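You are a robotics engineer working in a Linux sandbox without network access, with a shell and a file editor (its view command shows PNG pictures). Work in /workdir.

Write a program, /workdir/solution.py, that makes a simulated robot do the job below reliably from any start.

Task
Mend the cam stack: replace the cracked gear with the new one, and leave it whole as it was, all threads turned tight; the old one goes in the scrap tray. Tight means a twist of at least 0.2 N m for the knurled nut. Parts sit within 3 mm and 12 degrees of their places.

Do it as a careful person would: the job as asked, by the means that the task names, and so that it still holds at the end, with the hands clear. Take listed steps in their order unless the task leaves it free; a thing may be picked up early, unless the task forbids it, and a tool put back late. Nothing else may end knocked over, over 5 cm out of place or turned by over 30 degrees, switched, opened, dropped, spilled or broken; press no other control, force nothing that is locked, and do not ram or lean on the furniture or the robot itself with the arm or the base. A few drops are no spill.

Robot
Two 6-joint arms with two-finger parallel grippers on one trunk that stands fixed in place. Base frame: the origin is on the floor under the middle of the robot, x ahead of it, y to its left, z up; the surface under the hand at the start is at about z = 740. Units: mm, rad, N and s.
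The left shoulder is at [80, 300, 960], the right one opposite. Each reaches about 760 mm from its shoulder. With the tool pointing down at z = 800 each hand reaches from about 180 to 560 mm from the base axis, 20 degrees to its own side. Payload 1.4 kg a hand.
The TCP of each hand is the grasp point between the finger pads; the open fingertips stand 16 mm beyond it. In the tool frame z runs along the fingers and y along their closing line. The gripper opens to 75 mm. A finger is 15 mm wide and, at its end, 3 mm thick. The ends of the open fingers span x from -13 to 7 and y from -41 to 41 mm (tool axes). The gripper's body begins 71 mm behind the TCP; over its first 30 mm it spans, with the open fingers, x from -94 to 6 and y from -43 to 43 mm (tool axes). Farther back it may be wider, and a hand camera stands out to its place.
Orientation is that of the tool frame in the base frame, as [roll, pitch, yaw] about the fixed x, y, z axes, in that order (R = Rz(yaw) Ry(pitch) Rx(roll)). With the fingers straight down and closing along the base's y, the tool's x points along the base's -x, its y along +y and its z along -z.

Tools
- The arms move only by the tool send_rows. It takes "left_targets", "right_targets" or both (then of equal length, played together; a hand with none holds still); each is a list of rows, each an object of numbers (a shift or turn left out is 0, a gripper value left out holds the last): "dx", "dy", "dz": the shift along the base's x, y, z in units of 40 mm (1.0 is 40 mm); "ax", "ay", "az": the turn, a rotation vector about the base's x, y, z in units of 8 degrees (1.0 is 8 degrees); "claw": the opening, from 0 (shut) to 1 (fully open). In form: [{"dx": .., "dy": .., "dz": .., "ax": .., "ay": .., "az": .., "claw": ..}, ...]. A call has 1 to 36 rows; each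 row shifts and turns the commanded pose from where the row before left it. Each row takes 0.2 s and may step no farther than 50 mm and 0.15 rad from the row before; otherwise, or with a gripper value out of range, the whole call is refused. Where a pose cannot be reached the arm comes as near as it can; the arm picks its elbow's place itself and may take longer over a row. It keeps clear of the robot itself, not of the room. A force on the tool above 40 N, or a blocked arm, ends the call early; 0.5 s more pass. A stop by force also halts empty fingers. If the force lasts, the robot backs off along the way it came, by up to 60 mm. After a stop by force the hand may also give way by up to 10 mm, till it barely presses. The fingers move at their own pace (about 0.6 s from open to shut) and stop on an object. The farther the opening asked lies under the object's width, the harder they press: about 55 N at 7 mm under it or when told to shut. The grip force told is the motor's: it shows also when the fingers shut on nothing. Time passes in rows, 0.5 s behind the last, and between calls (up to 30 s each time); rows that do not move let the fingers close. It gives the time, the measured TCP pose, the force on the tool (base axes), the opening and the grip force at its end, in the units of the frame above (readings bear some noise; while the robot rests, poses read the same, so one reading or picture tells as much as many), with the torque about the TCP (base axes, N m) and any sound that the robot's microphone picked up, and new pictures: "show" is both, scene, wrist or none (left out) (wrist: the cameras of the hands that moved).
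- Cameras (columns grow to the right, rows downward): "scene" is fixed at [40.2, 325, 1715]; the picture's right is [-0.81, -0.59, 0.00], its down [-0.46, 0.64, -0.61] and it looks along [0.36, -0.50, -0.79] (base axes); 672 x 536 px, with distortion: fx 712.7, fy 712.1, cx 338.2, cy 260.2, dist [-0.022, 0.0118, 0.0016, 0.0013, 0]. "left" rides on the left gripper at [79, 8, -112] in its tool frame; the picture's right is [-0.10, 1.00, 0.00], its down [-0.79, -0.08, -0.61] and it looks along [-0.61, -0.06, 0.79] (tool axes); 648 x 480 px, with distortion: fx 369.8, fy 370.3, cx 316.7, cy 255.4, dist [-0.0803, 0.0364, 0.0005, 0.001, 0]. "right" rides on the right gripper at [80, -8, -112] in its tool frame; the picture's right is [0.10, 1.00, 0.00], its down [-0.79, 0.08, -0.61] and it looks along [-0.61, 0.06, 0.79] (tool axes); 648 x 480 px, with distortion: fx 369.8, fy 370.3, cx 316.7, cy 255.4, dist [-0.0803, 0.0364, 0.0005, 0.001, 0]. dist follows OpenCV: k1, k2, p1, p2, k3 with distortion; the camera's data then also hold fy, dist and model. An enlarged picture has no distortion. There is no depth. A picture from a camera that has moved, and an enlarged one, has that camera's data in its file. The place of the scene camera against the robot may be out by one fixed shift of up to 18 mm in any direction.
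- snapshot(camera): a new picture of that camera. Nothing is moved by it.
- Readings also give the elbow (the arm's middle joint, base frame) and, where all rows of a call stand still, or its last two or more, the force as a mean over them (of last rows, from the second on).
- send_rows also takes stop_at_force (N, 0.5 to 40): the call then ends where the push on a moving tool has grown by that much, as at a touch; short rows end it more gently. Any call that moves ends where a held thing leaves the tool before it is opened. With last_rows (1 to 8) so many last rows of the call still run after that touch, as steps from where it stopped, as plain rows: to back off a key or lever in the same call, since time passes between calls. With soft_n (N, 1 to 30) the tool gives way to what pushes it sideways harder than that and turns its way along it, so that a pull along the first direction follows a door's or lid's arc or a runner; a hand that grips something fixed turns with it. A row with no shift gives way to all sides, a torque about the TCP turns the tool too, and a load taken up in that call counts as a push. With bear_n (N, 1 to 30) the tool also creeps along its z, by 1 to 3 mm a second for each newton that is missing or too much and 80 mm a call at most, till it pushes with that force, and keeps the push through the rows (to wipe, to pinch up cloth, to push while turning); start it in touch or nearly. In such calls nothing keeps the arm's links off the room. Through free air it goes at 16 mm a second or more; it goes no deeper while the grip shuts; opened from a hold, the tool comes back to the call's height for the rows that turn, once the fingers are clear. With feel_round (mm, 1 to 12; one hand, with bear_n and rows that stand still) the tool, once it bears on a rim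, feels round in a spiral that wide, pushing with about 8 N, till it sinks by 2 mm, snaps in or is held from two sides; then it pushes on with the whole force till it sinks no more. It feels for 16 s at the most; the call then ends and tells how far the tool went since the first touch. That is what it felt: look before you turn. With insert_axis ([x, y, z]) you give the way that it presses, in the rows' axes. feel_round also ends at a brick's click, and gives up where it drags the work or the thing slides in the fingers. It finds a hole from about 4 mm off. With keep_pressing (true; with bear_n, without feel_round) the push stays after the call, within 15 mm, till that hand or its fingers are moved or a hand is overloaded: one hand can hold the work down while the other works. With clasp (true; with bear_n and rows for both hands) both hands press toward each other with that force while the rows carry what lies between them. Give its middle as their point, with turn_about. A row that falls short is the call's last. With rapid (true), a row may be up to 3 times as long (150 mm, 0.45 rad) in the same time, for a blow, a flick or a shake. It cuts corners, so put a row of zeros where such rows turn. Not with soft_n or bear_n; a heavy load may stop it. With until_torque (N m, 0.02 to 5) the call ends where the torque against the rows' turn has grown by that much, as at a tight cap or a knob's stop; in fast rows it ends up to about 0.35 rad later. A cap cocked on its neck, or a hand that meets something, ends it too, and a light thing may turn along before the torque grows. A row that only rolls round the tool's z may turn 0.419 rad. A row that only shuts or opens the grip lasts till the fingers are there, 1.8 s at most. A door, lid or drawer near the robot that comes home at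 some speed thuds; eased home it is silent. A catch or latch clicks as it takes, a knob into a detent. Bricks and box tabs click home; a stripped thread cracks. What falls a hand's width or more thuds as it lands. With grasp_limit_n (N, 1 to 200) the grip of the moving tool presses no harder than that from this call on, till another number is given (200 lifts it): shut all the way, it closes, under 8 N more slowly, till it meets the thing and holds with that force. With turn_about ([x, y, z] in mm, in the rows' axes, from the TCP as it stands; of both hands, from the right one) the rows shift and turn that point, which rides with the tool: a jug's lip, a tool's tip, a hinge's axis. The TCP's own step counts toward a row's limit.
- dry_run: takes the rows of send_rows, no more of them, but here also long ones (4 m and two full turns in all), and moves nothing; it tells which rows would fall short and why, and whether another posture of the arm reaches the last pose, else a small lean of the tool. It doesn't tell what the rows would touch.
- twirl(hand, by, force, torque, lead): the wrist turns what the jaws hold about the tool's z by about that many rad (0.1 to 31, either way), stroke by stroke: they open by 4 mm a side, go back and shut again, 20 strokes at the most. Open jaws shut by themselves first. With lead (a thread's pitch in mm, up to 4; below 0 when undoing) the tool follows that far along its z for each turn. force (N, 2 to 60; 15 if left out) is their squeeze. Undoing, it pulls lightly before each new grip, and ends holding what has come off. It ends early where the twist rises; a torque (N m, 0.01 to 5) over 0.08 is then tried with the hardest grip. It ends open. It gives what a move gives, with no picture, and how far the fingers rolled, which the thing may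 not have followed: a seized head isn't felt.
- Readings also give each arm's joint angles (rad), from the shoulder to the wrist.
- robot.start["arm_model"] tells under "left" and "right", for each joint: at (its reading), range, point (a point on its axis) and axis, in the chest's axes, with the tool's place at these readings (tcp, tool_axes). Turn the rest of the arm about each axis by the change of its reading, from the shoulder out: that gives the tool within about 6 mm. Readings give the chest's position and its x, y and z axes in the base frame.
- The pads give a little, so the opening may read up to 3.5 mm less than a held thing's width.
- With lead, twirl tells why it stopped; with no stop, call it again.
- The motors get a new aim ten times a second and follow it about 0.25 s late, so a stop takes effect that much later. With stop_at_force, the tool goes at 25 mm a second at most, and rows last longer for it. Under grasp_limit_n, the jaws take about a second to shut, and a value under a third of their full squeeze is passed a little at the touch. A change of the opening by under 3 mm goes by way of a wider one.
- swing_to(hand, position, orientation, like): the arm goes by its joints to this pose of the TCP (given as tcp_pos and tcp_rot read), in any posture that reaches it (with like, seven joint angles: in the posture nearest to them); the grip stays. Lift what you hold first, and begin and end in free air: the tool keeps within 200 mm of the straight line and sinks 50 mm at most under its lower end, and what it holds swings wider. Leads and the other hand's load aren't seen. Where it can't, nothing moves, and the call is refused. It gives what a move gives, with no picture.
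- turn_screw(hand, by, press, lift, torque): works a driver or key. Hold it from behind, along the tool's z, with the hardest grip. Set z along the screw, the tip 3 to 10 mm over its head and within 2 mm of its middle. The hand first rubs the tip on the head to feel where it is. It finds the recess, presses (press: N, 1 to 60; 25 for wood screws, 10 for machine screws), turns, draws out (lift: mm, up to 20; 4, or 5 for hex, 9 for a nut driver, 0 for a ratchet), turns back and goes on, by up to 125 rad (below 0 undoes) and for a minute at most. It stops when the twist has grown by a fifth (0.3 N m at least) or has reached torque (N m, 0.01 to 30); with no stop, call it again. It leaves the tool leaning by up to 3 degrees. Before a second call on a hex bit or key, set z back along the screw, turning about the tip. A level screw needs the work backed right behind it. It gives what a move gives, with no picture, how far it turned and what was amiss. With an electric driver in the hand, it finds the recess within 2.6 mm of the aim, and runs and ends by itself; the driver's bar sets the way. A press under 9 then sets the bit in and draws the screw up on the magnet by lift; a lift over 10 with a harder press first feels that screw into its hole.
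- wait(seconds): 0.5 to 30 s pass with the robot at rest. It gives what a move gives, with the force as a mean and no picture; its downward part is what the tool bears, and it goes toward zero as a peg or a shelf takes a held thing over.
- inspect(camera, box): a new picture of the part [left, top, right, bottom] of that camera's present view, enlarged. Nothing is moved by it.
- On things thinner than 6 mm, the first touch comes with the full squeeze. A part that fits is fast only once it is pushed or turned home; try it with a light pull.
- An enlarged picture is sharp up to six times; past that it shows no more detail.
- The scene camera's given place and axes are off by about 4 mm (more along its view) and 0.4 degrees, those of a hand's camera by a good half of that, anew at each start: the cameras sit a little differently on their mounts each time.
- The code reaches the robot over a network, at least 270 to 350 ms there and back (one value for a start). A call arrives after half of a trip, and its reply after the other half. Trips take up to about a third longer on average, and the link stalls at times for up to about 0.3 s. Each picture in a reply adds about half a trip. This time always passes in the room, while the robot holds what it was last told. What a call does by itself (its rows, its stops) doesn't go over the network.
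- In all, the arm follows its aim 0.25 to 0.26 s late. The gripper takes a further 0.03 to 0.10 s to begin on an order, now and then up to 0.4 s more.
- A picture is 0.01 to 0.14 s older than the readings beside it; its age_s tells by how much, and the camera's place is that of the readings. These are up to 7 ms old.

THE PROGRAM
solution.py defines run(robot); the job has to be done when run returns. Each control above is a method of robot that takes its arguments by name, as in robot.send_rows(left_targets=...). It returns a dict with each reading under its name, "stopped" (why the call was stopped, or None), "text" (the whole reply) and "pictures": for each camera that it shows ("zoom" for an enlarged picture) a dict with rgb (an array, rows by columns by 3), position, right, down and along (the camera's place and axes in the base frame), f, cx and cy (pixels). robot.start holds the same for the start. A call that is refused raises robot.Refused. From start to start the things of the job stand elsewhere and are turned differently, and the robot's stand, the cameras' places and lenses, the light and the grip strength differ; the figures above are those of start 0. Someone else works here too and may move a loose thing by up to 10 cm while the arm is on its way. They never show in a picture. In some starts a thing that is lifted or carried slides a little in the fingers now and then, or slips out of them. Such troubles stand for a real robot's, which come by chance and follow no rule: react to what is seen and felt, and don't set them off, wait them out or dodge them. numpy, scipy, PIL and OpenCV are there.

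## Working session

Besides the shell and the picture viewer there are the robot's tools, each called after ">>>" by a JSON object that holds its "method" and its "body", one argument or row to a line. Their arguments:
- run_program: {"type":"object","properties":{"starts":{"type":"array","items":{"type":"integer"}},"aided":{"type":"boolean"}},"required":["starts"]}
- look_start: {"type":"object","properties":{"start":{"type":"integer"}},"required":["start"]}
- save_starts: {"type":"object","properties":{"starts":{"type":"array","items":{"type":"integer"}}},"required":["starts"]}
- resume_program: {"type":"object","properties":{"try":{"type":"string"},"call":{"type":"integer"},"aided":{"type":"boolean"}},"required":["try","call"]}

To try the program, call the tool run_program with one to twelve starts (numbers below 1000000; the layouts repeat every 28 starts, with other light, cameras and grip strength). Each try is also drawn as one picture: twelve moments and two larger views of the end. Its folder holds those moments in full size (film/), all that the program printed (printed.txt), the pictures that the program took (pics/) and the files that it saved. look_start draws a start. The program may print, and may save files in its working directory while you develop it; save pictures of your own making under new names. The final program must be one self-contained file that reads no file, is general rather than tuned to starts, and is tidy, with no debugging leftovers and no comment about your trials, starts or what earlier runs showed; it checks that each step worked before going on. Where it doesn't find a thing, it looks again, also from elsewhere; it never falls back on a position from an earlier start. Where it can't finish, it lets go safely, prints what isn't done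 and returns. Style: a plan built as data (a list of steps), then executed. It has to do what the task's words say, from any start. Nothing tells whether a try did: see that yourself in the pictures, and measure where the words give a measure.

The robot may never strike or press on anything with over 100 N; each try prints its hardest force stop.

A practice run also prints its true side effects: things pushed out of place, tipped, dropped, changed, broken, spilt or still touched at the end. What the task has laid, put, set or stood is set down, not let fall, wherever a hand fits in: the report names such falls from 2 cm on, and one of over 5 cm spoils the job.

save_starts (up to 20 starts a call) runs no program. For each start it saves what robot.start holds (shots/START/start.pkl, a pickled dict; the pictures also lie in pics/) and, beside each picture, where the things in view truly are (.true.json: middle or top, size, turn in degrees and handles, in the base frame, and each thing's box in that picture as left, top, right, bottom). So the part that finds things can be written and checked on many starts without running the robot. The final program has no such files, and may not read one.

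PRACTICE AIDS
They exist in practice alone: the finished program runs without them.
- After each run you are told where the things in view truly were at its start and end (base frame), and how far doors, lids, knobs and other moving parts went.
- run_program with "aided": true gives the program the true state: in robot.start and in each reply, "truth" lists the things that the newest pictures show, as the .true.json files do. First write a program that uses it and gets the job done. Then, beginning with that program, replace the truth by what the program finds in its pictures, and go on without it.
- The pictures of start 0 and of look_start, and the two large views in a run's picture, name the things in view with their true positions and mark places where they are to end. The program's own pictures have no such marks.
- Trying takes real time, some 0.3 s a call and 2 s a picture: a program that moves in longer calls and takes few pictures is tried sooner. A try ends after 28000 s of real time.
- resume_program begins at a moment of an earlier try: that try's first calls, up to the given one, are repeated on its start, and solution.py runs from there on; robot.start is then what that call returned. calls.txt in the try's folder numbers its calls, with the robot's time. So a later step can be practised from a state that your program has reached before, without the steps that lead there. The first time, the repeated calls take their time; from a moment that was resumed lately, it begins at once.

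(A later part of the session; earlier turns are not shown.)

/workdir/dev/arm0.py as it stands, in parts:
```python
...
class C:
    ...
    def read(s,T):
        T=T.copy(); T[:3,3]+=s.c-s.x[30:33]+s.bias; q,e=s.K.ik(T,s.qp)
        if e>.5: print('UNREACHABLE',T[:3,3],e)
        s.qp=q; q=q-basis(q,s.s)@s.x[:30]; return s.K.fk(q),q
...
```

```bash
cd /workdir && cp tmp/final_v1.py solution.py && grep -av "look" runs/037_start215/out.txt | cut -c1-190 | sed -n 1,215p
```

```text
=== 0 move the other hand aside  call 0 t 0 wall 0
=== 1 find the stack  call 1 t 3 wall 2
     spot base [ 36. -78.] 0.50
       learn base y [ 45.8 -75.  -10.4] [-0.1  2.7] n 146 share 0.85 tip moved [-59.4  77.9   2.5] 
  3 t6 send n7   -> tip [-73.1  -2.  937.5] h -0.6 lean 4.7 lead [ 4.  -0.8  2.4] gap 75.0 F [-2. -1. -0.] Mz -0.04 
  4 t7 send n2   -> tip [-68.3   0.3 941.1] h 0.1 lean 5.1 lead [ 1.4 -1.6  1.4] gap 75.0 F [-3. -1. -1.] Mz -0.01 
     spot base [ 2. -6.] 0.44
       learn base y [ 3.4 -5.9  2.1] [-0.2  0.3] n 126 share 0.78 tip moved [-4.   5.4 -2.3] 
       learn base y [-0.1  0.1  0.1] [-0.3 -0.1] n 112 share 0.89 tip moved [ 0.1 -0.1  0. ] 
       learn y [ 4.2 -1.  -4.5] [0.5 1.5] n 310 share 0.78 tip moved [-0.6  1.7 -0.1] 
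     knurled nut thr spot 0.77 n 310 share 0.78 [ -0.1  -0.1 872.5] [ 0.   0.1 -0.3] d [-0.1 -0.1 -0. ] TRUE off [-0.1 -0.1 -0. ] yaw -0 tilt 0
  6 t10 send n9   -> tip [-23.   23.3 907.7] h -44.1 lean 9.8 lead [ 2.4 -1.3 -2.6] gap 75.0 F [-1. -1.  0.] Mz 0.02 
  7 t11 send n2   -> tip [-20.2  20.3 903.8] h -45.4 lean 9.9 lead [ 2.2 -1.7 -1.5] gap 75.0 F [-2. -1. -1.] Mz 0.02 
     spot base [0. 0.] 0.34
       learn base y [-0.  -0.6  0.4] [-0.1  0.1] n 122 share 0.76 tip moved [ 0.   0.5 -0.2] 
       learn base y [-0.   0.   0.1] [-0.  0.] n 116 share 0.96 tip moved [ 0. -0. -0.] 
       learn y [ 3.1 -1.5 -4.2] [1.4 1. ] n 276 share 0.75 tip moved [-0.6 -0.5  0.7] 
     knurled nut thr spot 0.63 n 276 share 0.75 [  0.1   0.3 872.4] [ 0.2  0.1 -0.1] d [ 0.1  0.3 -0.1] TRUE off [ 0.1  0.4 -0.1] yaw -0 tilt 0
  9 t16 send n18   -> tip [ -9.8 -19.9 906.5] h 70.0 lean 7.9 lead [-0.1 -0.5 -1.5] gap 75.0 F [-2.  1. -2.] Mz -0.02 
  10 t18 send n2   -> tip [-10.8 -20.1 902.6] h 70.0 lean 7.8 lead [ 0.3 -0.6 -0.5] gap 75.0 F [5. 1. 2.] Mz 0.00 
     spot base [ 0. -2.] 0.38
       learn base y [ 0.7 -1.   0.5] [0.2 0.1] n 116 share 0.74 tip moved [-0.5  0.8 -0.4] 
       learn base y [ 0.   0.  -0.1] [0.3 0.5] n 96 share 0.93 tip moved [-0.1  0.1  0. ] 
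       learn y [ 1.1  1.9 -4.6] [-0.2  0.5] n 320 share 0.83 tip moved [-0.2  0.4  1. ] 
     knurled nut thr spot 0.64 n 320 share 0.83 [  0.   -0.4 872.3] [-0.1  0.  -0.2] d [ 0.  -0.4 -0.2] TRUE off [ 0.  -0.4 -0.2] yaw -0 tilt 0
  12 t21 send n8   -> tip [  1.7  -5.9 897.2] h 109.4 lean 9.9 lead [-0.8  2.8  2.7] gap 75.0 F [1. 0. 1.] Mz -0.03 
  13 t22 send n2   -> tip [ -1.    1.5 899.9] h 110.8 lean 10.2 lead [1.4 1.7 4.2] gap 75.0 F [-0. -0.  1.] Mz -0.05 
     spot base [-4.  8.] 0.23
       learn base y [0.8 8.3 0.4] [-1.1 -0.1] n 50 share 0.49 tip moved [ 0.4 -3.3 -1.6] 
       learn base y [-0.   0.3 -1.3] [-1.4 -0.1] n 56 share 0.81 tip moved [-0.   0.3  0.1] 
       learn y [ 0.4 -2.5 -3.7] [-0.9 -0.2] n 342 share 0.86 tip moved [0. 0. 0.] REJECTED
     knurled nut thr spot 0.80 n 342 share 0.86 [  0.9  -3.8 871. ] [-0.2 -0.1 -0. ] d [ 0.9 -3.8 -1.5] TRUE off [ 0.9 -3.8 -1.5] yaw -0 tilt 0
=== 2 find the new gear  call 14 t 22 wall 30
       learn base y [-0.  -0.  -1.7] [-0.8 -0.1] n 55 share 0.81 tip moved [ 0.  -0.1  0.2] 
     wide new gear [-74.4 196.8 756. ] [ 0.  0. 36.] 0.79
  16 t30 send n23   -> tip [-51.2 183.5 864.4] h -40.6 lean 10.9 lead [-0.6  1.9 -1.4] gap 75.0 F [2. 2. 0.] Mz 0.01 
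  17 t32 send n4   -> tip [-52.3 185.  802.1] h -39.8 lean 10.0 lead [-1.5  0.5 -2.3] gap 75.0 F [-0.  0.  1.] Mz 0.03 
       learn base y [ 1.6  1.8 -0.1] [0.7 0.7] n 33 share 0.94 tip moved [ 0.2 -1.8 -0.8] 
       learn y [ 3.8  7.9 -0.1] [ 0.  -0.4] n 380 share 0.84 tip moved [ 0.  -0.  -0.1] 
     new gear rest spot 0.87 n 380 share 0.84 [-75.8 205.4 756. ] [ 0.  -0.1 34.5] d [-1.4  8.6 -0. ] TRUE off [ 1.2  0.4 -0. ] yaw -1 tilt 0
=== 3 find the scrap tray  call 18 t 32 wall 45
       learn base y [ 0.4  0.8 -0.4] [1.  0.8] n 30 share 0.92 tip moved [ 0.  -0.2 -0.1] 
     wide scrap tray [ 68.  183.2 762. ] [  0.   0. -84.] 0.71
  20 t38 send n9   -> tip [ 29.7 186.8 850.1] h -0.2 lean 32.7 lead [ 1.7 -0.2  3.1] gap 75.0 F [2. 2. 0.] Mz 0.01 
  21 t39 send n2   -> tip [ 32.5 187.8 856.4] h -0.2 lean 33.2 lead [ 0.6 -1.5 -0.6] gap 75.0 F [5. 2. 1.] Mz 0.02 
       weak base 15 0.86
     scrap tray rest spot 0.69  [ 70.5 182.6 762. ] [  0.   0. -87.] d [ 2.5 -0.5  0. ] TRUE off [ 1.5 -0.4] yaw -1
=== 4 unscrew the nut  call 22 t 39 wall 55
  23 t45 send n16   -> tip [  0.9   4.5 893.8] h -89.8 lean 8.3 lead [-1.6 -1.5  4.3] gap 75.0 F [2. 1. 0.] Mz 0.04 
  24 t46 send n2 claw 41  -> tip [  0.5   4.5 893.9] h -89.9 lean 8.1 lead [-1.2 -1.5  4.1] gap 40.9 F [ 2.  0. -0.] Mz -0.02 
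  25 t48 send n2   -> tip [  1.1   1.4 887.8] h -89.9 lean 8.1 lead [ 0.6 -2.2 -2.1] gap 40.9 F [-3. -0. -1.] Mz 0.01 
       learn base y [-1.2 -0.  -0.3] [-0.1  0. ] n 54 share 0.98 tip moved [ 0.7 -0.3  0.4] 
       learn y [ 0.7 -0.3  1. ] [ 0.5 -0.4] n 278 share 0.86 tip moved [-0.5  0.1  0.1] 
     knurled nut climb spot 0.63 n 278 share 0.86 [  0.2   0.  872.3] [ 0.2 -0.2  0.2] d [0.2 0.  1.3] TRUE off [ 0.2  0.  -0.2] yaw 0 tilt 0
  27 t50 send n4   -> tip [  1.4  -1.5 865.8] h -90.2 lean 7.9 lead [ 0.  -1.8  0.1] gap 40.9 F [1. 0. 0.] Mz 0.00 
  28 t51 send n2   -> tip [ -0.3  -1.7 861.3] h -90.2 lean 8.0 lead [0.2 0.2 3.2] gap 40.9 F [ 1.  0. -0.] Mz 0.03 
  29 t52 send n2   -> tip [  0.1  -1.9 864.5] h -90.2 lean 8.0 lead [-0.1  1.7  0.7] gap 40.9 F [-6. -2. -1.] Mz 0.00 
  30 t54 send n2   -> tip [  1.2  -0.7 865. ] h -90.0 lean 7.9 lead [-0.7  1.7  3.3] gap 40.9 F [ 1. -0.  1.] Mz -0.02 
  31 t56 send n3 claw 0 {'grasp_limit_n': 35} -> tip [  0.7  -0.7 864.4] h -90.1 lean 8.0 lead [-0.1  0.7  1.2] gap 24.4 F [-1. -1. -0.] Mz 0.00 
  32 t62 send n28  {'until_torque': 1.5} -> tip [  0.6  -0.4 865.2] h 119.4 lean 7.7 lead [-1.   1.3  0.7] gap 24.4 F [ 2. -0.  2.] Mz -0.02 
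     S 118 -80 -81 -82 -82 -89 -89 -89 -89 xyz 0,0,865 0,0,854 0,-1,845 0,0,835
  33 t66 send n13 claw 41 {'rapid': True} -> tip [ -1.2   4.5 864.5] h -89.6 lean 7.9 lead [ 0.5 -1.6  3. ] gap 41.5 F [ 1.  0. -0.] Mz 0.03 
       learn base y [-0.6  0.4  0.3] [-0.5  0. ] n 58 share 0.91 tip moved [ 0.4 -0.4  0.2] 
       learn y [ 0.7 -1.2 -2.1] [1.6 0. ] n 287 share 0.77 tip moved [-0.2  0.2  0.1] 
     knurled nut climb spot 0.72 n 287 share 0.77 [  0.1   0.  872.1] [ 0.7  0.  -7.9] d [ 0.1  0.  -0.9] TRUE off [ 0.2  0.1 -0.4] yaw 144 tilt 0
  35 t68 send n2   -> tip [ -0.4   1.3 865. ] h -89.7 lean 8.1 lead [ 1.5 -2.4  2.8] gap 41.5 F [-0.  1.  0.] Mz -0.01 
  36 t70 send n3 claw 0 {'grasp_limit_n': 35} -> tip [ -0.1   1.2 864.6] h -89.7 lean 8.1 lead [ 0.5 -1.4  0.8] gap 24.6 F [-1. -0. -0.] Mz -0.02 
  37 t77 send n28  {'until_torque': 1.5} -> tip [  0.4  -2.  865.3] h 119.3 lean 7.8 lead [ 0.3 -1.1  0.8] gap 24.7 F [-2. -1. -1.] Mz -0.05 
     S -34 -80 -81 -82 -82 -89 -89 -89 -89 xyz 0,0,866 0,0,854 0,-1,845 0,0,835
  38 t80 send n13 claw 41 {'rapid': True} -> tip [ -1.3   6.5 862.9] h -89.0 lean 7.7 lead [ 0.4 -2.9  4.5] gap 40.5 F [ 1. -0.  0.] Mz 0.01 
       learn base y [-0.6  0.2 -0.1] [-0.  -1.2] n 77 share 0.94 tip moved [ 0.3 -0.2 -0. ] 
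       learn y [ 0.4 -0.9 -0.9] [1.2 0.2] n 311 share 0.80 tip moved [-0.1  0.2  0.1] 
     knurled nut climb spot 0.77 n 311 share 0.80 [  0.1   0.  872.7] [0.6 0.  0.7] d [ 0.1  0.  -0.1] TRUE off [ 0.1  0.1 -0.8] yaw -54 tilt 0
  40 t82 send n2   -> tip [ -0.8   0.1 864.9] h -90.3 lean 8.1 lead [ 2.  -2.9  4. ] gap 40.5 F [ 2. -1.  0.] Mz 0.01 
  41 t84 send n3 claw 0 {'grasp_limit_n': 35} -> tip [  0.   -0.  862.9] h -90.5 lean 8.1 lead [ 0.2 -1.6  3.2] gap 24.7 F [3. 0. 0.] Mz -0.01 
  42 t90 send n28  {'until_torque': 1.5} -> tip [  0.9  -1.9 863.7] h 119.4 lean 8.0 lead [-0.2 -1.1  0.9] gap 24.7 F [2. 1. 1.] Mz -0.01 
     S 174 -80 -81 -82 -82 -89 -89 -89 -89 xyz 0,0,867 0,0,854 0,-1,845 0,0,835
  43 t94 send n13 claw 41 {'rapid': True} -> tip [ -3.3   5.3 864.2] h -89.4 lean 8.0 lead [ 2.6 -2.2  3.3] gap 41.5 F [-4. -2. -1.] Mz 0.02 
       learn base y [-0.3  0.1 -0.5] [ 0.1 -0.7] n 67 share 0.93 tip moved [ 0.1 -0.2  0.2] 
       learn y [0.2 0.8 0.7] [ 1.1 -0.5] n 353 share 0.87 tip moved [-0.1  0.1  0. ] 
     knurled nut climb spot 0.75 n 353 share 0.87 [  0.1   0.  873.3] [ 0.6 -0.2 11.7] d [ 0.1  0.  -0.2] TRUE off [ 0.1  0.1 -1.2] yaw 108 tilt 0
  45 t96 send n3   -> tip [  2.4   0.  863.8] h -90.0 lean 7.8 lead [ 1.4 -1.6 -0.2] gap 41.5 F [-4. -1.  0.] Mz 0.00 
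  46 t97 send n2   -> tip [ -0.9  -0.6 863.1] h -90.3 lean 7.9 lead [ 1.  -1.3  5.2] gap 41.5 F [3. 0. 0.] Mz 0.02 
  47 t99 send n2   -> tip [  1.3  -1.1 867.3] h -90.1 lean 8.1 lead [ 1.1 -0.6  3.8] gap 41.5 F [-0.  0. -0.] Mz -0.01 
  48 t100 send n2   -> tip [ -0.9  -0.8 861.5] h -90.1 lean 8.0 lead [1.2 0.3 5.4] gap 41.5 F [ 2.  0. -1.] Mz 0.00 
  49 t102 send n3 claw 0 {'grasp_limit_n': 35} -> tip [  0.2  -0.6 862.1] h -90.1 lean 8.0 lead [-0.4 -0.4  1.2] gap 24.4 F [ 0. -1. -0.] Mz 0.02 
  50 t108 send n28  {'until_torque': 1.5} -> tip [  0.3  -0.4 863.5] h 119.4 lean 7.9 lead [ 0.1 -1.   0.3] gap 24.4 F [6. 1. 0.] Mz -0.01 
     S 22 -80 -81 -82 -82 -89 -89 -89 -89 xyz 0,0,868 0,0,854 0,-1,845 0,0,835
  51 t112 send n13 claw 41 {'rapid': True} -> tip [ -3.1   6.  862.5] h -88.9 lean 7.8 lead [ 2.6 -3.8  5.5] gap 41.6 F [-3. -1. -1.] Mz 0.01 
       learn base y [-0.3 -0.1 -0.6] [ 0.3 -0.8] n 72 share 0.92 tip moved [0.1 0.1 0.1] 
       learn y [0.4 0.9 1.1] [ 0.8 -0.2] n 363 share 0.88 tip moved [-0.1  0.   0. ] 
     knurled nut climb spot 0.77 n 363 share 0.88 [  0.1   0.  874.1] [ 0.4 -0.1 21.5] d [0.1 0.  0.1] TRUE off [ 0.1  0.1 -1.4] yaw -90 tilt 0
  53 t114 send n2   -> tip [ -0.6   1.2 864.6] h -90.2 lean 8.0 lead [ 3.1 -3.6  1.7] gap 41.6 F [-2. -0. -1.] Mz 0.00 
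  54 t117 send n3 claw 0 {'grasp_limit_n': 15} -> tip [ -0.    0.9 862.4] h -90.3 lean 8.1 lead [ 1.4 -2.   4.2] gap 24.8 F [ 2.  0. -1.] Mz -0.02 
  55 t120 send n12  {'rapid': True} -> tip [  0.8  -2.  863.1] h 119.1 lean 8.0 lead [-0.1 -1.1  1.1] gap 24.8 F [ 0.  0. -0.] Mz -0.06 
     S -129 -80 -81 -82 -82 -89 -89 -89 -89 xyz 0,0,868 0,0,854 0,-1,845 0,0,835
  56 t124 send n13 claw 41 {'rapid': True} -> tip [ -1.8   6.5 864.9] h -89.0 lean 7.7 lead [ 0.8 -2.5  3.9] gap 40.8 F [2. 0. 0.] Mz 0.02 
       learn base y [-0.3  0.1 -0.4] [-0.1 -1. ] n 76 share 0.95 tip moved [ 0.1 -0.1  0.1] 
       learn y [0.3 0.6 0.6] [ 0.9 -0.4] n 352 share 0.86 tip moved [-0.1  0.1  0. ] 
     knurled nut climb spot 0.75 n 352 share 0.86 [  0.1   0.  874.7] [ 0.5 -0.2 15.2] d [ 0.1  0.  -0.1] TRUE off [ 0.1  0.1 -0.8] yaw 54 tilt 0
  58 t125 send n2   -> tip [ -0.6   1.3 865. ] h -90.3 lean 8.0 lead [ 1.9 -3.6  4.5] gap 40.8 F [ 4.  2. -0.] Mz 0.03 
  59 t127 send n2   -> tip [ -0.6  -0.8 865.9] h -89.8 lean 8.2 lead [ 3.4 -2.6  5.4] gap 40.8 F [-1. -1. -0.] Mz 0.02 
  60 t129 send n3 claw 0 {'grasp_limit_n': 15} -> tip [ -0.3  -1.  863.8] h -90.1 lean 8.3 lead [ 1.2 -2.1  3.4] gap 24.9 F [ 0. -0.  0.] Mz 0.02 
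  61 t133 send n12  {'rapid': True} -> tip [ -0.    0.4 865. ] h 119.5 lean 8.1 lead [ 0.6 -2.8  0.5] gap 24.9 F [7. 2. 2.] Mz -0.09 
     S 81 -80 -81 -82 -82 -89 -89 -89 -89 xyz 0,0,869 0,0,854 0,-1,845 0,0,835
  62 t136 send n13 claw 41 {'rapid': True} -> tip [ -1.9   6.4 864.5] h -89.0 lean 7.8 lead [ 1.2 -4.   4.9] gap 40.5 F [-5. -1. -1.] Mz 0.02 
       learn base y [-0.1 -0.3 -0.1] [ 0.  -0.4] n 67 share 0.87 tip moved [ 0.   0.3 -0. ] 
       learn y [0.1 0.9 1.1] [ 1.1 -0.4] n 369 share 0.89 tip moved [-0.  0. -0.] 
     knurled nut climb spot 0.82 n 369 share 0.89 [  0.1   0.  875.5] [ 0.6 -0.2  6.6] d [0.1 0.  0.1] TRUE off [ 0.1  0.1 -1. ] yaw -162 tilt 0
  64 t138 send n2   -> tip [  0.    1.5 865.2] h -90.2 lean 8.1 lead [ 1.9 -3.9  5.8] gap 40.5 F [-4. -0. -1.] Mz 0.00 
  65 t139 send n2   -> tip [  0.6   0.3 866.6] h -90.3 lean 8.2 lead [ 1.3 -4.2  5.8] gap 40.5 F [2. 1. 0.] Mz -0.02 
  66 t142 send n3 claw 0 {'grasp_limit_n': 15} -> tip [ -0.    0.2 866.6] h -90.2 lean 8.2 lead [ 1.2 -2.4  1.9] gap 24.8 F [-0. -1.  0.] Mz 0.00 
  67 t145 send n12  {'rapid': True} -> tip [  0.6  -1.  868.1] h 119.2 lean 8.1 lead [ 0.4 -2.3  0.4] gap 24.8 F [7. 1. 2.] Mz -0.08 
     S -72 -80 -81 -82 -82 -89 -89 -89 -89 xyz 0,0,870 0,0,854 0,-1,845 0,0,835
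  68 t149 send n13 claw 41 {'rapid': True} -> tip [ -1.8   6.1 865. ] h -89.3 lean 7.9 lead [ 0.8 -2.5  5.2] gap 41.0 F [3. 0. 1.] Mz -0.01 
       learn base y [ 0.2 -0.2  0. ] [-0.1  0. ] n 74 share 0.93 tip moved [-0.1  0.2 -0. ] 
       learn y [0.2 1.  0.9] [ 0.9 -0.6] n 361 share 0.88 tip moved [-0.  0. -0.] 
     knurled nut climb spot 0.78 n 361 share 0.88 [  0.    0.  876.1] [ 0.5 -0.3 14.4] d [ 0.   0.  -0.1] TRUE off [ 0.   0.1 -1.4] yaw 0 tilt 0
  70 t151 send n2   -> tip [  1.5   0.3 868.1] h -90.2 lean 8.0 lead [ 0.5 -2.6  4.1] gap 41.0 F [3. 1. 1.] Mz -0.01 
  71 t152 send n2   -> tip [ -1.6  -0.4 866. ] h -90.0 lean 8.1 lead [ 1.8 -2.5  5.2] gap 41.0 F [-0.  0. -0.] Mz 0.02 
  72 t153 send n2   -> tip [ -0.5  -0.7 868.2] h -90.0 lean 8.1 lead [ 2.  -1.5  0.1] gap 41.0 F [-2.  0. -0.] Mz 0.00 
  73 t156 send n3 claw 0 {'grasp_limit_n': 15} -> tip [ -0.5  -0.6 868.8] h -90.0 lean 8.1 lead [ 1.3 -1.6  0.4] gap 24.6 F [-2. -1.  0.] Mz 0.01 
  74 t159 send n12  {'rapid': True} -> tip [  0.5  -2.1 870.2] h 119.2 lean 8.1 lead [ 0.5 -0.7  0.6] gap 24.6 F [7. 2. 2.] Mz -0.04 
     S 133 -80 -81 -82 -82 -89 -89 -89 -89 xyz 0,0,870 0,0,854 0,-1,845 0,0,835
  75 t163 send n13 claw 41 {'rapid': True} -> tip [ -1.4   6.3 867.1] h -89.0 lean 7.8 lead [ 0.6 -3.2  3.7] gap 40.8 F [-0. -0. -1.] Mz 0.01 
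       learn base y [-0.3 -0.1 -0.6] [-0.1 -1. ] n 71 share 0.92 tip moved [0.1 0.1 0.1] 
       learn y [0.  1.  0.8] [ 0.9 -0.5] n 355 share 0.88 tip moved [-0.  0. -0.] 
     knurled nut climb spot 0.83 n 355 share 0.88 [  0.    0.  876.6] [ 0.5 -0.2  6.6] d [ 0.   0.  -0.2] TRUE off [ 0.   0.1 -0.9] yaw 144 tilt 0
  77 t165 send n2   -> tip [ -0.8   1.6 866.8] h -90.2 lean 8.0 lead [ 2.1 -4.1  4.7] gap 40.8 F [2. 0. 0.] Mz -0.02 
  78 t166 send n2   -> tip [ -0.3  -1.2 866.8] h -90.2 lean 8.0 lead [ 1.8 -3.   1.6] gap 40.8 F [1. 0. 1.] Mz 0.02 
  79 t169 send n3 claw 0 {'grasp_limit_n': 15} -> tip [ -0.3  -0.9 867.4] h -90.2 lean 7.9 lead [ 0.9 -1.8  1.1] gap 24.9 F [-1.  1. -1.] Mz -0.01 
  80 t172 send n12  {'rapid': True} -> tip [  0.    0.7 868.9] h 119.2 lean 8.4 lead [ 0.8 -4.1  0.1] gap 24.9 F [7. 2. 2.] Mz -0.05 
     S -18 -80 -81 -82 -82 -89 -89 -89 -89 xyz 0,0,871 0,0,854 0,-1,845 0,0,835
  81 t175 send n13 claw 41 {'rapid': True} -> tip [  0.1   6.8 865.1] h -89.4 lean 7.7 lead [-1.  -3.2  6.2] gap 40.5 F [ 1. -0. -0.] Mz 0.07 
       learn base y [-0.5 -0.1 -0.3] [ 0.2 -0.3] n 76 share 0.95 tip moved [0.2 0.1 0.1] 
       learn y [0.2 1.2 1.4] [ 0.9 -0.3] n 359 share 0.88 tip moved [-0.  0. -0.] 
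     knurled nut climb spot 0.80 n 359 share 0.88 [  0.    0.  877.5] [ 0.5 -0.1 15.5] d [0.  0.  0.2] TRUE off [ 0.   0.1 -1. ] yaw -55 tilt 0
  83 t177 send n2   -> tip [ -2.3   0.8 868.7] h -90.0 lean 8.1 lead [ 1.9 -3.7  5.6] gap 40.5 F [3. 1. 1.] Mz 0.01 
  84 t178 send n2   -> tip [  0.   -0.4 868.2] h -89.9 lean 8.0 lead [ 2.3 -3.   2.1] gap 40.5 F [-1.  1.  0.] Mz -0.01 
  85 t181 send n3 claw 0 {'grasp_limit_n': 15} -> tip [  0.2  -0.3 867.1] h -90.0 lean 8.0 lead [ 0.9 -2.5  3.1] gap 24.8 F [ 0. -0.  0.] Mz -0.03 
  86 t184 send n12  {'rapid': True} -> tip [  0.3  -0.4 868.2] h 119.2 lean 7.9 lead [ 0.2 -2.4  0.7] gap 24.8 F [1. 0. 2.] Mz -0.04 
     S -171 -80 -81 -82 -82 -89 -89 -89 -89 xyz 0,0,872 0,0,854 0,-1,845 0,0,835
  87 t186 send n2   -> tip [ -0.3  -0.6 868.2] h 119.2 lean 7.9 lead [ 1.2 -2.   4.9] gap 24.8 F [-2. -0. -2.] Mz -0.01 
  88 t187 send n2   -> tip [ -0.5  -0.6 868.2] h 119.4 lean 8.0 lead [ 1.7 -0.   8.6] gap 24.8 F [-8. -1. -3.] Mz -0.09 
  89 t191 send n13 claw 41 {'rapid': True} -> tip [ -1.6   4.4 868. ] h -89.7 lean 7.9 lead [ 1.3 -2.8  4.3] gap 40.9 F [5. 1. 0.] Mz -0.04 
       learn base y [ 0.3 -0.9 -0.3] [0.3 0.3] n 69 share 0.96 tip moved [-0.2  0.7  0. ] 
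       learn y [0.2 1.2 1.2] [ 1.1 -0.4] n 362 share 0.88 tip moved [-0.  0. -0.] 
     knurled nut climb spot 0.81 n 362 share 0.88 [  0.1   0.  878.2] [ 0.6 -0.2  9. ] d [ 0.1  0.  -0.1] TRUE off [ 0.1  0.1 -1.3] yaw 90 tilt 0
  91 t193 send n2   -> tip [  1.3   1.6 868. ] h -89.6 lean 8.0 lead [ 0.7 -3.9  5.7] gap 40.9 F [1. 1. 0.] Mz -0.02 
  92 t194 send n2   -> tip [ -1.2  -0.  869.3] h -90.0 lean 8.1 lead [ 0.9 -3.7  5.5] gap 40.9 F [-1. -1. -0.] Mz -0.02 
  93 t197 send n3 claw 0 {'grasp_limit_n': 15} -> tip [ -0.3   0.4 868.7] h -90.1 lean 8.0 lead [ 0.2 -2.6  2.4] gap 25.0 F [ 1. -0.  0.] Mz 0.00 
  94 t200 send n12  {'rapid': True} -> tip [  0.5  -0.7 869.1] h 119.5 lean 7.9 lead [ 0.5 -3.   1.3] gap 25.0 F [-0. -0.  0.] Mz -0.01 
     S 39 -80 -81 -82 -82 -89 -89 -89 -89 xyz 0,0,872 0,0,854 0,-1,845 0,0,835
  95 t201 send n2   -> tip [ -0.4  -0.5 871. ] h 119.6 lean 8.2 lead [ 1.3 -1.9  3.4] gap 25.0 F [-4. -1. -2.] Mz 0.02 
  96 t202 send n2   -> tip [  0.6  -0.7 871. ] h 119.6 lean 8.0 lead [ 1.6 -2.   5.4] gap 25.0 F [ 2. -0. -0.] Mz 0.02 
  97 t206 send n13 claw 41 {'rapid': True} -> tip [  1.1   5.7 866.7] h -89.5 lean 7.8 lead [-1.6 -4.1  6.1] gap 40.7 F [1. 1. 0.] Mz 0.01 
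       learn base y [-0.4 -0.4 -0.2] [-0.3 -0.3] n 69 share 0.93 tip moved [0.1 0.4 0.2] 
       learn y [0.1 1.2 1.1] [ 1.  -0.7] n 366 share 0.89 tip moved [-0.1  0.   0. ] 
     knurled nut climb spot 0.80 n 366 share 0.89 [  0.1   0.  878.7] [ 0.5 -0.3  2.9] d [ 0.1  0.  -0.1] TRUE off [ 0.1  0.1 -0.8] yaw -126 tilt 0
  99 t208 send n2   -> tip [ -1.2   2.1 870.6] h -89.7 lean 8.0 lead [ 0.4 -5.4  5.1] gap 40.7 F [3. 0. 0.] Mz 0.00 
  100 t209 send n2   -> tip [ -0.5  -0.6 870.8] h -90.1 lean 8.0 lead [ 0.2 -4.9  0.1] gap 40.7 F [-2.  0. -1.] Mz 0.00 
  101 t212 send n3 claw 0 {'grasp_limit_n': 15} -> tip [  0.1  -0.3 869.8] h -90.3 lean 8.0 lead [ 0. -4.  2.] gap 24.7 F [-0. -0.  0.] Mz -0.01 
  102 t215 send n12  {'rapid': True} -> tip [  0.4  -0.3 870.5] h 119.6 lean 7.9 lead [ 0.1 -2.   1. ] gap 24.7 F [2. 0. 2.] Mz -0.02 
     S -111 -80 -81 -82 -82 -89 -89 -89 -89 xyz 0,0,872 0,0,854 0,-1,845 0,0,835
  103 t216 send n2   -> tip [ -0.   -0.2 871.6] h 119.4 lean 8.0 lead [ 0.8 -2.   3.8] gap 24.7 F [-2. -0. -1.] Mz 0.02 
  104 t218 send n2   -> tip [  0.2   0.2 871. ] h 119.8 lean 7.9 lead [ 1.5 -2.   7.4] gap 24.7 F [3. 1. 0.] Mz 0.01 
  105 t221 send n13 claw 41 {'rapid': True} -> tip [  2.1   7.  868. ] h -89.3 lean 7.6 lead [-2.6 -5.2  5.5] gap 40.9 F [ 2. -0. -0.] Mz 0.02 
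       learn base y [-0.  -1.5  0.3] [-0.3  0.9] n 72 share 0.88 tip moved [0.  1.3 0.2] 
       learn y [-0.2  1.1  0.4] [ 0.8 -0.3] n 361 share 0.88 tip moved [ 0. -0. -0.] 
     knurled nut climb spot 0.78 n 361 share 0.88 [ -0.    0.  878.7] [ 0.5 -0.1 -3.2] d [-0.   0.  -0.7] TRUE off [-0.   0.1 -0.8] yaw 18 tilt 0
  107 t223 send n3   -> tip [ -2.8   1.1 868.9] h -90.0 lean 8.2 lead [ 0.8 -5.   6.1] gap 40.9 F [-3.  0. -1.] Mz -0.02 
  108 t224 send n2   -> tip [ -1.9  -0.1 869.2] h -90.0 lean 8.1 lead [ 2.8 -4.5  2.7] gap 40.9 F [-0.  0.  0.] Mz -0.03 
  109 t226 send n2   -> tip [  2.5   0.6 872.4] h -90.2 lean 8.0 lead [ 0.2 -5.1  0.1] gap 40.9 F [-2. -0. -0.] Mz 0.01 
  110 t227 send n2   -> tip [ -1.3  -1.4 868.3] h -89.7 lean 8.1 lead [ 1.1 -3.8  5.4] gap 40.9 F [2. 2. 1.] Mz -0.01 
  111 t230 send n3 claw 0 {'grasp_limit_n': 15} -> tip [ -0.2  -1.  867.3] h -89.9 lean 8.1 lead [-0.3 -3.2  2.8] gap 24.9 F [0. 0. 0.] Mz -0.01 
  112 t233 send n12  {'rapid': True} -> tip [ -0.1   0.3 868.3] h 119.5 lean 8.2 lead [ 0.5 -3.4  0.7] gap 24.9 F [2. 1. 1.] Mz -0.03 
     S 99 -80 -81 -82 -82 -89 -89 -89 -89 xyz 0,0,872 0,0,854 0,-1,845 0,0,835
  113 t234 send n2   -> tip [ -0.3   0.4 870.2] h 119.5 lean 8.3 lead [ 1.1 -3.4  2.8] gap 24.9 F [-2. -1. -1.] Mz -0.01 
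  114 t235 send n2   -> tip [  0.3   0.7 870.3] h 119.6 lean 8.2 lead [ 1.  -3.6  4.6] gap 24.9 F [-1. -0. -1.] Mz 0.00 
  115 t239 send n13 claw 41 {'rapid': True} -> tip [  0.2   6.7 866.6] h -89.3 lean 7.7 lead [-0.9 -4.4  6.8] gap 40.9 F [ 1. -0.  0.] Mz -0.01 
       learn base y [-0.2 -0.5 -0.5] [-0.3 -1.2] n 76 share 0.93 tip moved [0.  0.4 0.1] 
       learn y [-0.6  1.2  0.2] [ 0.9 -0.2] n 341 share 0.85 tip moved [ 0.1 -0.1 -0.1] 
     knurled nut climb spot 0.76 n 341 share 0.85 [ -0.2   0.  878.3] [ 0.5 -0.1 -5.8] d [-0.2  0.  -1.1] TRUE off [-0.2  0.1 -1.2] yaw -180 tilt 0
  117 t241 send n2   -> tip [  0.1   1.6 869.7] h -90.0 lean 8.1 lead [-0.2 -4.9  6.4] gap 40.9 F [2. 1. 0.] Mz 0.02 
  118 t242 send n2   -> tip [ -0.6   0.4 871.2] h -89.8 lean 8.0 lead [ 0.2 -4.9  4.6] gap 40.9 F [7. 1. 0.] Mz 0.00 
  119 t244 send n2   -> tip [  0.2  -0.8 870.3] h -90.2 lean 8.0 lead [ 0.8 -4.  -0.2] gap 40.9 F [-2.  1. -0.] Mz -0.01 
  120 t246 send n3 claw 0 {'grasp_limit_n': 15} -> tip [  0.   -0.8 866.9] h -90.3 lean 8.1 lead [ 0.2 -2.8  4.2] gap 24.6 F [-3. -0. -0.] Mz 0.05 
  121 t249 send n12  {'rapid': True} -> tip [  0.2  -1.5 865.5] h 118.3 lean 8.2 lead [ 0.2 -1.3  3.1] gap 25.2 F [-3. -1.  1.] Mz -0.13 
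     S 86 -80 -81 -82 -82 -89 -89 -89 -89 xyz 0,0,872 0,0,854 0,-1,845 0,0,835
  122 t251 send n3   -> tip [ -0.2  -0.8 865.9] h 118.9 lean 8.2 lead [ 1.1 -1.8  7.6] gap 25.0 F [-2. -1. -1.] Mz -0.01 
  123 t252 send n2   -> tip [  0.4  -0.3 869.4] h 118.9 lean 8.3 lead [ 0.9 -3.   7.4] gap 25.0 F [ 2. -0. -0.] Mz 0.03 
  124 t256 send n13 claw 41 {'rapid': True} -> tip [ -0.7   5.3 865.8] h -89.5 lean 7.9 lead [ 0.1 -2.9  7.3] gap 40.9 F [ 2.  1. -1.] Mz 0.01 
       learn base y [-0.  -0.3  0.2] [-0.5 -0.1] n 69 share 0.93 tip moved [0.  0.2 0. ] 
       learn y [-0.4  1.1  0.6] [ 0.9 -0.2] n 359 share 0.88 tip moved [ 0.1 -0.  -0.1] 
     knurled nut climb spot 0.79 n 359 share 0.88 [ -0.2   0.  878.4] [ 0.5 -0.1 -4.1] d [-0.2  0.  -0.7] TRUE off [-0.1  0.1 -1.1] yaw 180 tilt 0
  126 t257 send n2   -> tip [ -1.    1.2 868.4] h -89.8 lean 8.1 lead [ 2.1 -3.6  8.1] gap 40.9 F [-1. -0. -1.] Mz -0.04 
  127 t259 send n2   -> tip [  0.4   0.6 870.1] h -90.2 lean 8.0 lead [ 2.9 -3.6  9. ] gap 40.9 F [-0. -0. -2.] Mz -0.04 
  128 t261 send n3 claw 0 {'grasp_limit_n': 15} -> tip [  0.1   0.9 869.8] h -90.2 lean 7.9 lead [ 1.3 -2.9  3.2] gap 24.2 F [-0. -0.  1.] Mz 0.01 
  129 t264 send n12  {'rapid': True} -> tip [  1.   -0.6 870.3] h 119.2 lean 8.0 lead [-0.5 -2.1  1.3] gap 24.2 F [2. 0. 1.] Mz -0.03 
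     S -64 -80 -81 -82 -82 -89 -89 -89 -89 xyz 0,0,872 0,0,854 0,-1,845 0,0,835
  130 t266 send n2   -> tip [  1.    0.2 873.6] h 119.6 lean 8.0 lead [-0.3 -2.7  1.9] gap 24.2 F [ 3.  1. -0.] Mz 0.06 
  131 t267 send n2   -> tip [  0.3  -0.4 870.6] h 119.2 lean 7.9 lead [ 0.5 -2.   5.6] gap 24.2 F [1. 0. 0.] Mz 0.01 
  132 t271 send n13 claw 41 {'rapid': True} -> tip [  0.9   5.1 867.6] h -89.6 lean 7.8 lead [-1.3 -4.2  5.4] gap 40.7 F [7. 2. 0.] Mz -0.01 
       learn base y [-0.  -1.  -0.3] [ 0.  -0.3] n 64 share 0.92 tip moved [-0.1  0.8  0. ] 
       learn y [-0.4  1.2  0.7] [ 1.2 -0. ] n 345 share 0.86 tip moved [ 0.  -0.  -0.1] 
     knurled nut climb spot 0.78 n 345 share 0.86 [ -0.1   0.  878.5] [  0.6   0.  -10.6] d [-0.1  0.  -0.6] TRUE off [-0.   0.1 -1. ] yaw -36 tilt 0
  134 t273 send n2   -> tip [ -0.7   2.3 868.6] h -89.8 lean 8.1 lead [ 0.3 -5.4  6.7] gap 40.7 F [2. 1. 0.] Mz -0.02 
  135 t274 send n2   -> tip [ -0.7  -0.6 867.8] h -90.1 lean 8.1 lead [ 0.5 -4.3  4.6] gap 40.7 F [ 1. -0.  1.] Mz -0.04 
  136 t275 send n2   -> tip [ -0.4   0.1 870.8] h -90.0 lean 7.9 lead [ 0.6 -4.7  3.1] gap 40.7 F [ 3.  0. -1.] Mz -0.01 
  137 t278 send n3 claw 0 {'grasp_limit_n': 15} -> tip [ -0.3   0.2 870.4] h -90.0 lean 7.9 lead [ 0.3 -2.3  2.9] gap 24.6 F [-2.  0. -0.] Mz 0.01 
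  138 t281 send n12  {'rapid': True} -> tip [  0.3  -1.1 871.2] h 119.1 lean 8.1 lead [ 0.6 -2.4  1. ] gap 24.6 F [-4. -1.  0.] Mz -0.04 
     S 145 -80 -81 -82 -82 -89 -89 -89 -89 xyz 0,0,872 0,0,854 0,-1,845 0,0,835
  139 t282 send n2   -> tip [  0.2  -0.7 871.5] h 119.5 lean 8.3 lead [ 0.9 -2.7  4.7] gap 24.6 F [-0.  0. -2.] Mz 0.03 
  140 t284 send n2   -> tip [  0.5  -0.6 871.7] h 119.0 lean 8.2 lead [ 1.  -2.9  8.2] gap 24.6 F [2. 1. 1.] Mz 0.00 
  141 t287 send n13 claw 41 {'rapid': True} -> tip [  0.8   6.2 865.8] h -89.6 lean 7.7 lead [-1.6 -3.8  7.4] gap 41.0 F [-3. -1. -1.] Mz -0.02 
```

```bash
cd /workdir && cat > tmp/dep.py <<'EOF'
import re,sys,glob
for f in sorted(glob.glob('runs/%s_start*/out.txt'%sys.argv[1])):
    L=open(f,errors='ignore').read().split('\n'); out=[]
    for i,l in enumerate(L):
        if 'DEPTH' in l:
            s=[x for x in L[max(0,i-30):i] if ' send ' in x][-3:]
            z=[float(re.search(r'tip \[\s*(\S+)\s+(\S+)\s+(\S+?)\s*\]',x).group(3)) for x in s]
            w=l.split(); out.append('%s%s%s(%+.1f)'%(w[1],w[-2][0],'' if w[-1]=='True' else '!',z[-1]-z[-2]))
    print(f[5:17],' '.join(out))
EOF
python3 tmp/dep.py 037; echo; awk '/=== 8 /,/=== 10 /' runs/037_start212/out.txt | grep -av "look\|learn" | cut -c1-170 | head -40; grep -a "claw 0" -B1 runs/037_start215/out.txt | grep -a send | head -120 | python3 -c "
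import sys,re
L=sys.stdin.read().split('\n')
z=lambda x: float(re.search(r'tip \[\s*(\S+)\s+(\S+)\s+(\S+?)\s*\]',x).group(3))
print([round(z(b)-z(a),1) for a,b in zip(L,L[1:]) if 'claw 0' in b and 'claw' not in a])"
```

```text
037_start209 4.9s(+0.1) 5.1s(+0.0) 5.8s(+0.2) 5.4s(-0.1) 5.5s(-0.2) 5.3s(+0.1) 4.3s(+1.2) 6.5s(-0.1) 6.4m(+0.3) 4.1m(+0.4) 3.8m(+0.6) 3.1m(+1.1) 5.7m(+0.5) 4.7m(-0.3) 5.8m(+0.4) 5.7m(+0.4) 3.4m(+0.3) 9.4m(+0.1)
037_start212 5.3s(-0.4) 6.0s(-2.4) 8.6s!(-2.4) 5.9s(+0.3) 5.8s(-1.0) 5.9s(+0.0) 7.5s!(-1.2) 6.0s(-1.0) 5.6s(-0.4) 4.6s(-0.1) 7.3s(-0.2) 6.5m(-0.6) 7.6m(-2.0) 4.6m(-0.7) 6.0m(-0.9) 6.1m(-1.2) 5.6m(+0.0) 5.5m(-0.2) 5.3m(-0.2) 6.0m(-1.8) 10.1m(-0.9)
037_start215 
037_start222 2.7s(+2.2) 5.0s(+1.0) 4.9s(-0.4) 7.1s(-0.9) 4.1s(+0.2) 4.1s(+0.9) 5.6s(+0.9) 7.3s(-0.1) 7.8m(-0.1) 4.7m(+0.1) 3.5m(+0.3) 4.5m(+1.3) 3.8m(+0.5) 4.7m(+0.3) 4.2m(+1.5) 2.3m!(+0.5) 3.3m(+0.5) 8.5m(+1.0)
037_start224 3.6s(+0.7) 5.3s(-0.7) 5.4s(-0.1) 3.5s(+0.2) 6.9s(-0.5) 5.8s(+0.2) 5.8s(+0.3) 7.3s(-0.1) 6.8m(+0.0) 6.8m(+0.0) 6.1m(+0.2) 4.3m(-0.8) 5.0m(+0.2) 6.6m(-0.5) 5.1m(+0.6) 5.2m(+0.1) 3.3m(+0.1) 9.2m(+0.0)
037_start225 3.8s(+0.2) 5.2s(+0.0) 5.5s(+1.2) 5.4s(+0.2) 4.8s(+1.0) 6.1s(-0.3) 5.1s(+0.3) 7.7s(+0.2) 6.8m(-0.1) 5.7m(+0.1) 4.1m(+0.0) 5.2m(+0.1) 6.1m(-0.1) 6.2m(-0.4) 4.5m(+0.0) 4.2m(+0.0) 10.3m(-0.6)
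037_start226 3.8s(+0.8) 6.2s(-0.3) 6.9s(-1.1) 5.7s(-1.1) 5.6s(+0.3) 6.7s(-0.2) 6.1s(+0.7) 7.6s(-0.4) 4.9m(+2.6) 4.6m(+0.7) 5.7m(+0.2) 4.2m(+0.2) 5.5m(+0.4) 4.7m(+0.1) 5.5m(+0.1) 3.8m(+0.4) 9.5m(+0.2)
037_start227 2.3s!(+0.6) 4.2s(+0.7) 3.9s(+0.5) 3.6s(+1.3) 4.6s(+0.9) 6.1s(-0.3) 4.8s(-0.2) 5.5s(-0.4) 6.2s(+0.3) 5.6m(+0.2) 3.8m(+1.7) 3.1m(+0.5) 4.5m(-0.3) 5.1m(+0.1) 4.6m(-0.8) 5.5m(-0.6) 2.5m!(+0.7) 4.0m(-0.1) 8.1m(+0.0)

=== 8 set cam 5 aside  call 130 t 251 wall 382
  131 t256 send n10   -> tip [  0.9  -1.8 886. ] h -35.4 lean 10.0 lead [-0.1  0.2  0.2] gap 62.8 F [-6. -3. -1.] Mz -0.04 
  132 t257 send n3   -> tip [ -0.   -0.8 855.1] h -34.8 lean 10.0 lead [-0.6  0.6 -2.5] gap 62.8 F [2. 1. 2.] Mz -0.03 
     black cam thr spot 0.76 n 209 share 0.76 [ -0.1   0.2 839.9] [ 0.1 -0.1  8.1] d [-0.1  0.2 -0.1] TRUE off [-0.1  0.2 -0.1] yaw 0 tilt 0
  134 t260 send n4   -> tip [ -0.7   0.8 833.6] h -34.9 lean 10.1 lead [-0.4  0.7 -1.5] gap 62.8 F [ 0.  1. -0.] Mz -0.01 
  135 t262 send n3 claw 0 {'grasp_limit_n': 35} -> tip [ -1.2   0.6 831.2] h -35.0 lean 10.1 lead [0.8 0.7 3.2] gap 44.8 F [-0. -0. -0.] Mz 0.04 
     black cam thr spot 0.49 n 130 share 0.64 [ -0.2   0.3 839.8] [ 0.1 -0.1  6.9] d [-0.2  0.3 -0.2] TRUE off [-0.2  0.4 -0.2] yaw 1 tilt 0
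     DEPTH 8.6 black cam shaft False
set cam 5 aside: the fingers came to the wrong height on the black cam
  137 t264 send n2 claw 68  -> tip [ -1.1   0.6 831. ] h -34.9 lean 10.0 lead [0.8 0.5 3.2] gap 67.9 F [-1. -0. -1.] Mz 0.02 
  138 t266 send n4   -> tip [ -2.9  -0.5 877.1] h -34.8 lean 9.6 lead [2.3 1.1 8.8] gap 67.9 F [ 0.  0. -2.] Mz 0.02 
  139 t267 send n2 claw 63  -> tip [ -2.5  -0.5 879.5] h -34.8 lean 9.8 lead [2.  1.  6.3] gap 62.7 F [-0.  0. -1.] Mz -0.02 
  140 t269 send n3   -> tip [  0.3   2.9 858.8] h -35.0 lean 10.1 lead [ 1.8 -1.   1.9] gap 62.7 F [5. 3. 1.] Mz 0.00 
     black cam thr spot 0.75 n 203 share 0.75 [ -0.3   0.2 839.9] [ 0.  -0.   6.4] d [-0.3  0.2 -0.1] TRUE off [-0.3  0.2 -0.1] yaw 0 tilt 0
  142 t271 send n5   -> tip [ -1.6  -0.5 831. ] h -34.8 lean 9.8 lead [2.1 0.1 1.1] gap 62.7 F [-1. -1.  0.] Mz -0.01 
  143 t273 send n3   -> tip [  0.1   0.8 834.1] h -35.0 lean 10.0 lead [2.8 0.5 6.6] gap 62.7 F [-4. -3. -1.] Mz -0.02 
  144 t275 send n3 claw 0 {'grasp_limit_n': 35} -> tip [ -0.6   0.9 834.4] h -35.0 lean 10.1 lead [ 2.4 -0.8  2.1] gap 44.6 F [ 3.  1. -1.] Mz 0.01 
     black cam thr spot 0.50 n 133 share 0.66 [  0.1   0.4 840. ] [ 0.2 -0.1  6. ] d [ 0.1  0.4 -0. ] TRUE off [ 0.1  0.4 -1. ] yaw -0 tilt 0
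     DEPTH 5.9 black cam shaft True
  146 t278 send n8   -> tip [ -0.8   0.2 885.2] h -34.9 lean 10.0 lead [1.9 0.5 7.3] gap 44.6 F [-1.  0. -0.] Mz 0.04 
  147 t280 send n8   -> tip [ -97.2 -175.2  859.8] h -40.1 lean 10.3 lead [0.  1.1 2.1] gap 44.6 F [1. 1. 0.] Mz 0.00 
  148 t282 send n5   -> tip [ -98.  -175.2  785.4] h -39.9 lean 10.2 lead [-0.3  1.  -0.2] gap 44.6 F [ 0.  0. -0.] Mz 0.01 
     black cam held spot 0.73 n 276 share 0.84 [ -97.1 -175.4  791.6] [-0.2 -0.3  0.4] d [ 0.1 -0.   0. ] TRUE off [-0.1 -0.5 -0.4] yaw 0 tilt 1
     free [-119. -161.] True
  150 t284 send n3   -> tip [-120.8 -163.6  786.8] h -40.1 lean 9.6 lead [1.2 1.4 2.9] gap 44.6 F [ 2. -0. -0.] Mz -0.01 
  151 t286 send n2   -> tip [-118.6 -160.6  769. ] h -40.1 lean 9.8 lead [-1.7  1.  -0.2] gap 44.6 F [ 2.  0. -1.] Mz 0.01 
  152 t287 send n5   -> tip [-120.6 -159.8  743.2] h -39.8 lean 9.7 lead [-1.   0.5 -0.4] gap 44.6 F [1. 0. 2.] Mz 0.04 
  153 t289 send n2 claw 63  -> tip [-120.5 -159.8  743.3] h -39.8 lean 9.7 lead [-1.1  0.6 -0.5] gap 62.6 F [-2. -0.  0.] Mz 0.05 
  154 t291 send n4   -> tip [-118.6 -159.9  783.6] h -39.7 lean 10.0 lead [ 1.4 -0.3  4.2] gap 62.6 F [ 2.  0. -1.] Mz 0.01 
     black cam rest spot 0.80 n 324 share 0.83 [-119.  -160.2  750. ] [-0.1 -0.   0.4] d [ 0.9 -0.1 -0. ] TRUE off [-0.  -0.2 -0. ] yaw 0 tilt 0
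=== 9 set cam 4 aside  call 155 t 291 wall 429
  156 t295 send n10   -> tip [ -1.1  -2.8 885.2] h -35.1 lean 9.9 lead [2.  0.7 0.8] gap 62.6 F [-3. -2. -1.] Mz 0.01 
  157 t296 send n3   -> tip [  1.6   0.5 843.5] h -35.2 lean 10.0 lead [ 0.2  0.1 -0.2] gap 62.6 F [4. 2. 1.] Mz 0.03 
     green cam thr spot 0.80 n 258 share 0.84 [ -0.2   0.4 829.8] [0.  0.  8.2] d [-0.2  0.4 -0.2] TRUE off [-0.2  0.4 -0.2] yaw 0 tilt 0
  159 t299 send n4   -> tip [  0.4   1.2 826.5] h -35.3 lean 9.9 lead [-0.5 -0.1 -2.1] gap 62.6 F [-0. -1.  1.] Mz -0.01 
  160 t300 send n2   -> tip [ -0.2   0.4 824.6] h -35.0 lean 10.2 lead [-0.6 -0.5 -2.1] gap 62.6 F [0. 0. 0.] Mz -0.02 
  161 t302 send n3 claw 0 {'grasp_limit_n': 35} -> tip [ -0.2   0.2 823.6] h -34.9 lean 10.1 lead [0.2 0.6 1.6] gap 44.4 F [ 0.  0. -0.] Mz 0.01 
     green cam thr spot 0.53 n 195 share 0.86 [ -0.2   0.6 829.8] [ 0.2 -0.1  8.9] d [-0.2  0.6 -0.2] TRUE off [-0.2 -0.4 -0.2] yaw -0 tilt 0
     DEPTH 5.8 green cam shaft True
  163 t305 send n9   -> tip [ -0.9  -1.1 878.7] h -34.7 lean 10.1 lead [0. 0. 0.] gap 9.4 F [-3. -2. -1.] Mz 0.02 stopped in row 9 (right hand): the held thing left the t
[-0.6, -0.4, -2.0, 0.6, -2.2, -2.1, 0.0, 0.6, 0.6, -1.1, -0.6, -1.0, -1.0, -3.4, -0.3, -0.4, -1.9, -0.9, -1.0, -2.0, -2.4, -0.8, -1.9, -1.9, -1.0, -0.5, -2.8, -3.8, -1.5, -2.1, -3.2, -1.4, 0.2, -2.0, -2.5, -2.0, -3.4, -1.7, -3.5, -1.9, -2.8, -2.6, -2.0, -2.0, -4.3, -3.0, -2.8, -3.1, -2.1, -3.0, -2.5, -6.2, -4.2, -2.1, -3.1, -2.6, -3.3, -5.4, -2.3, -4.3]
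```

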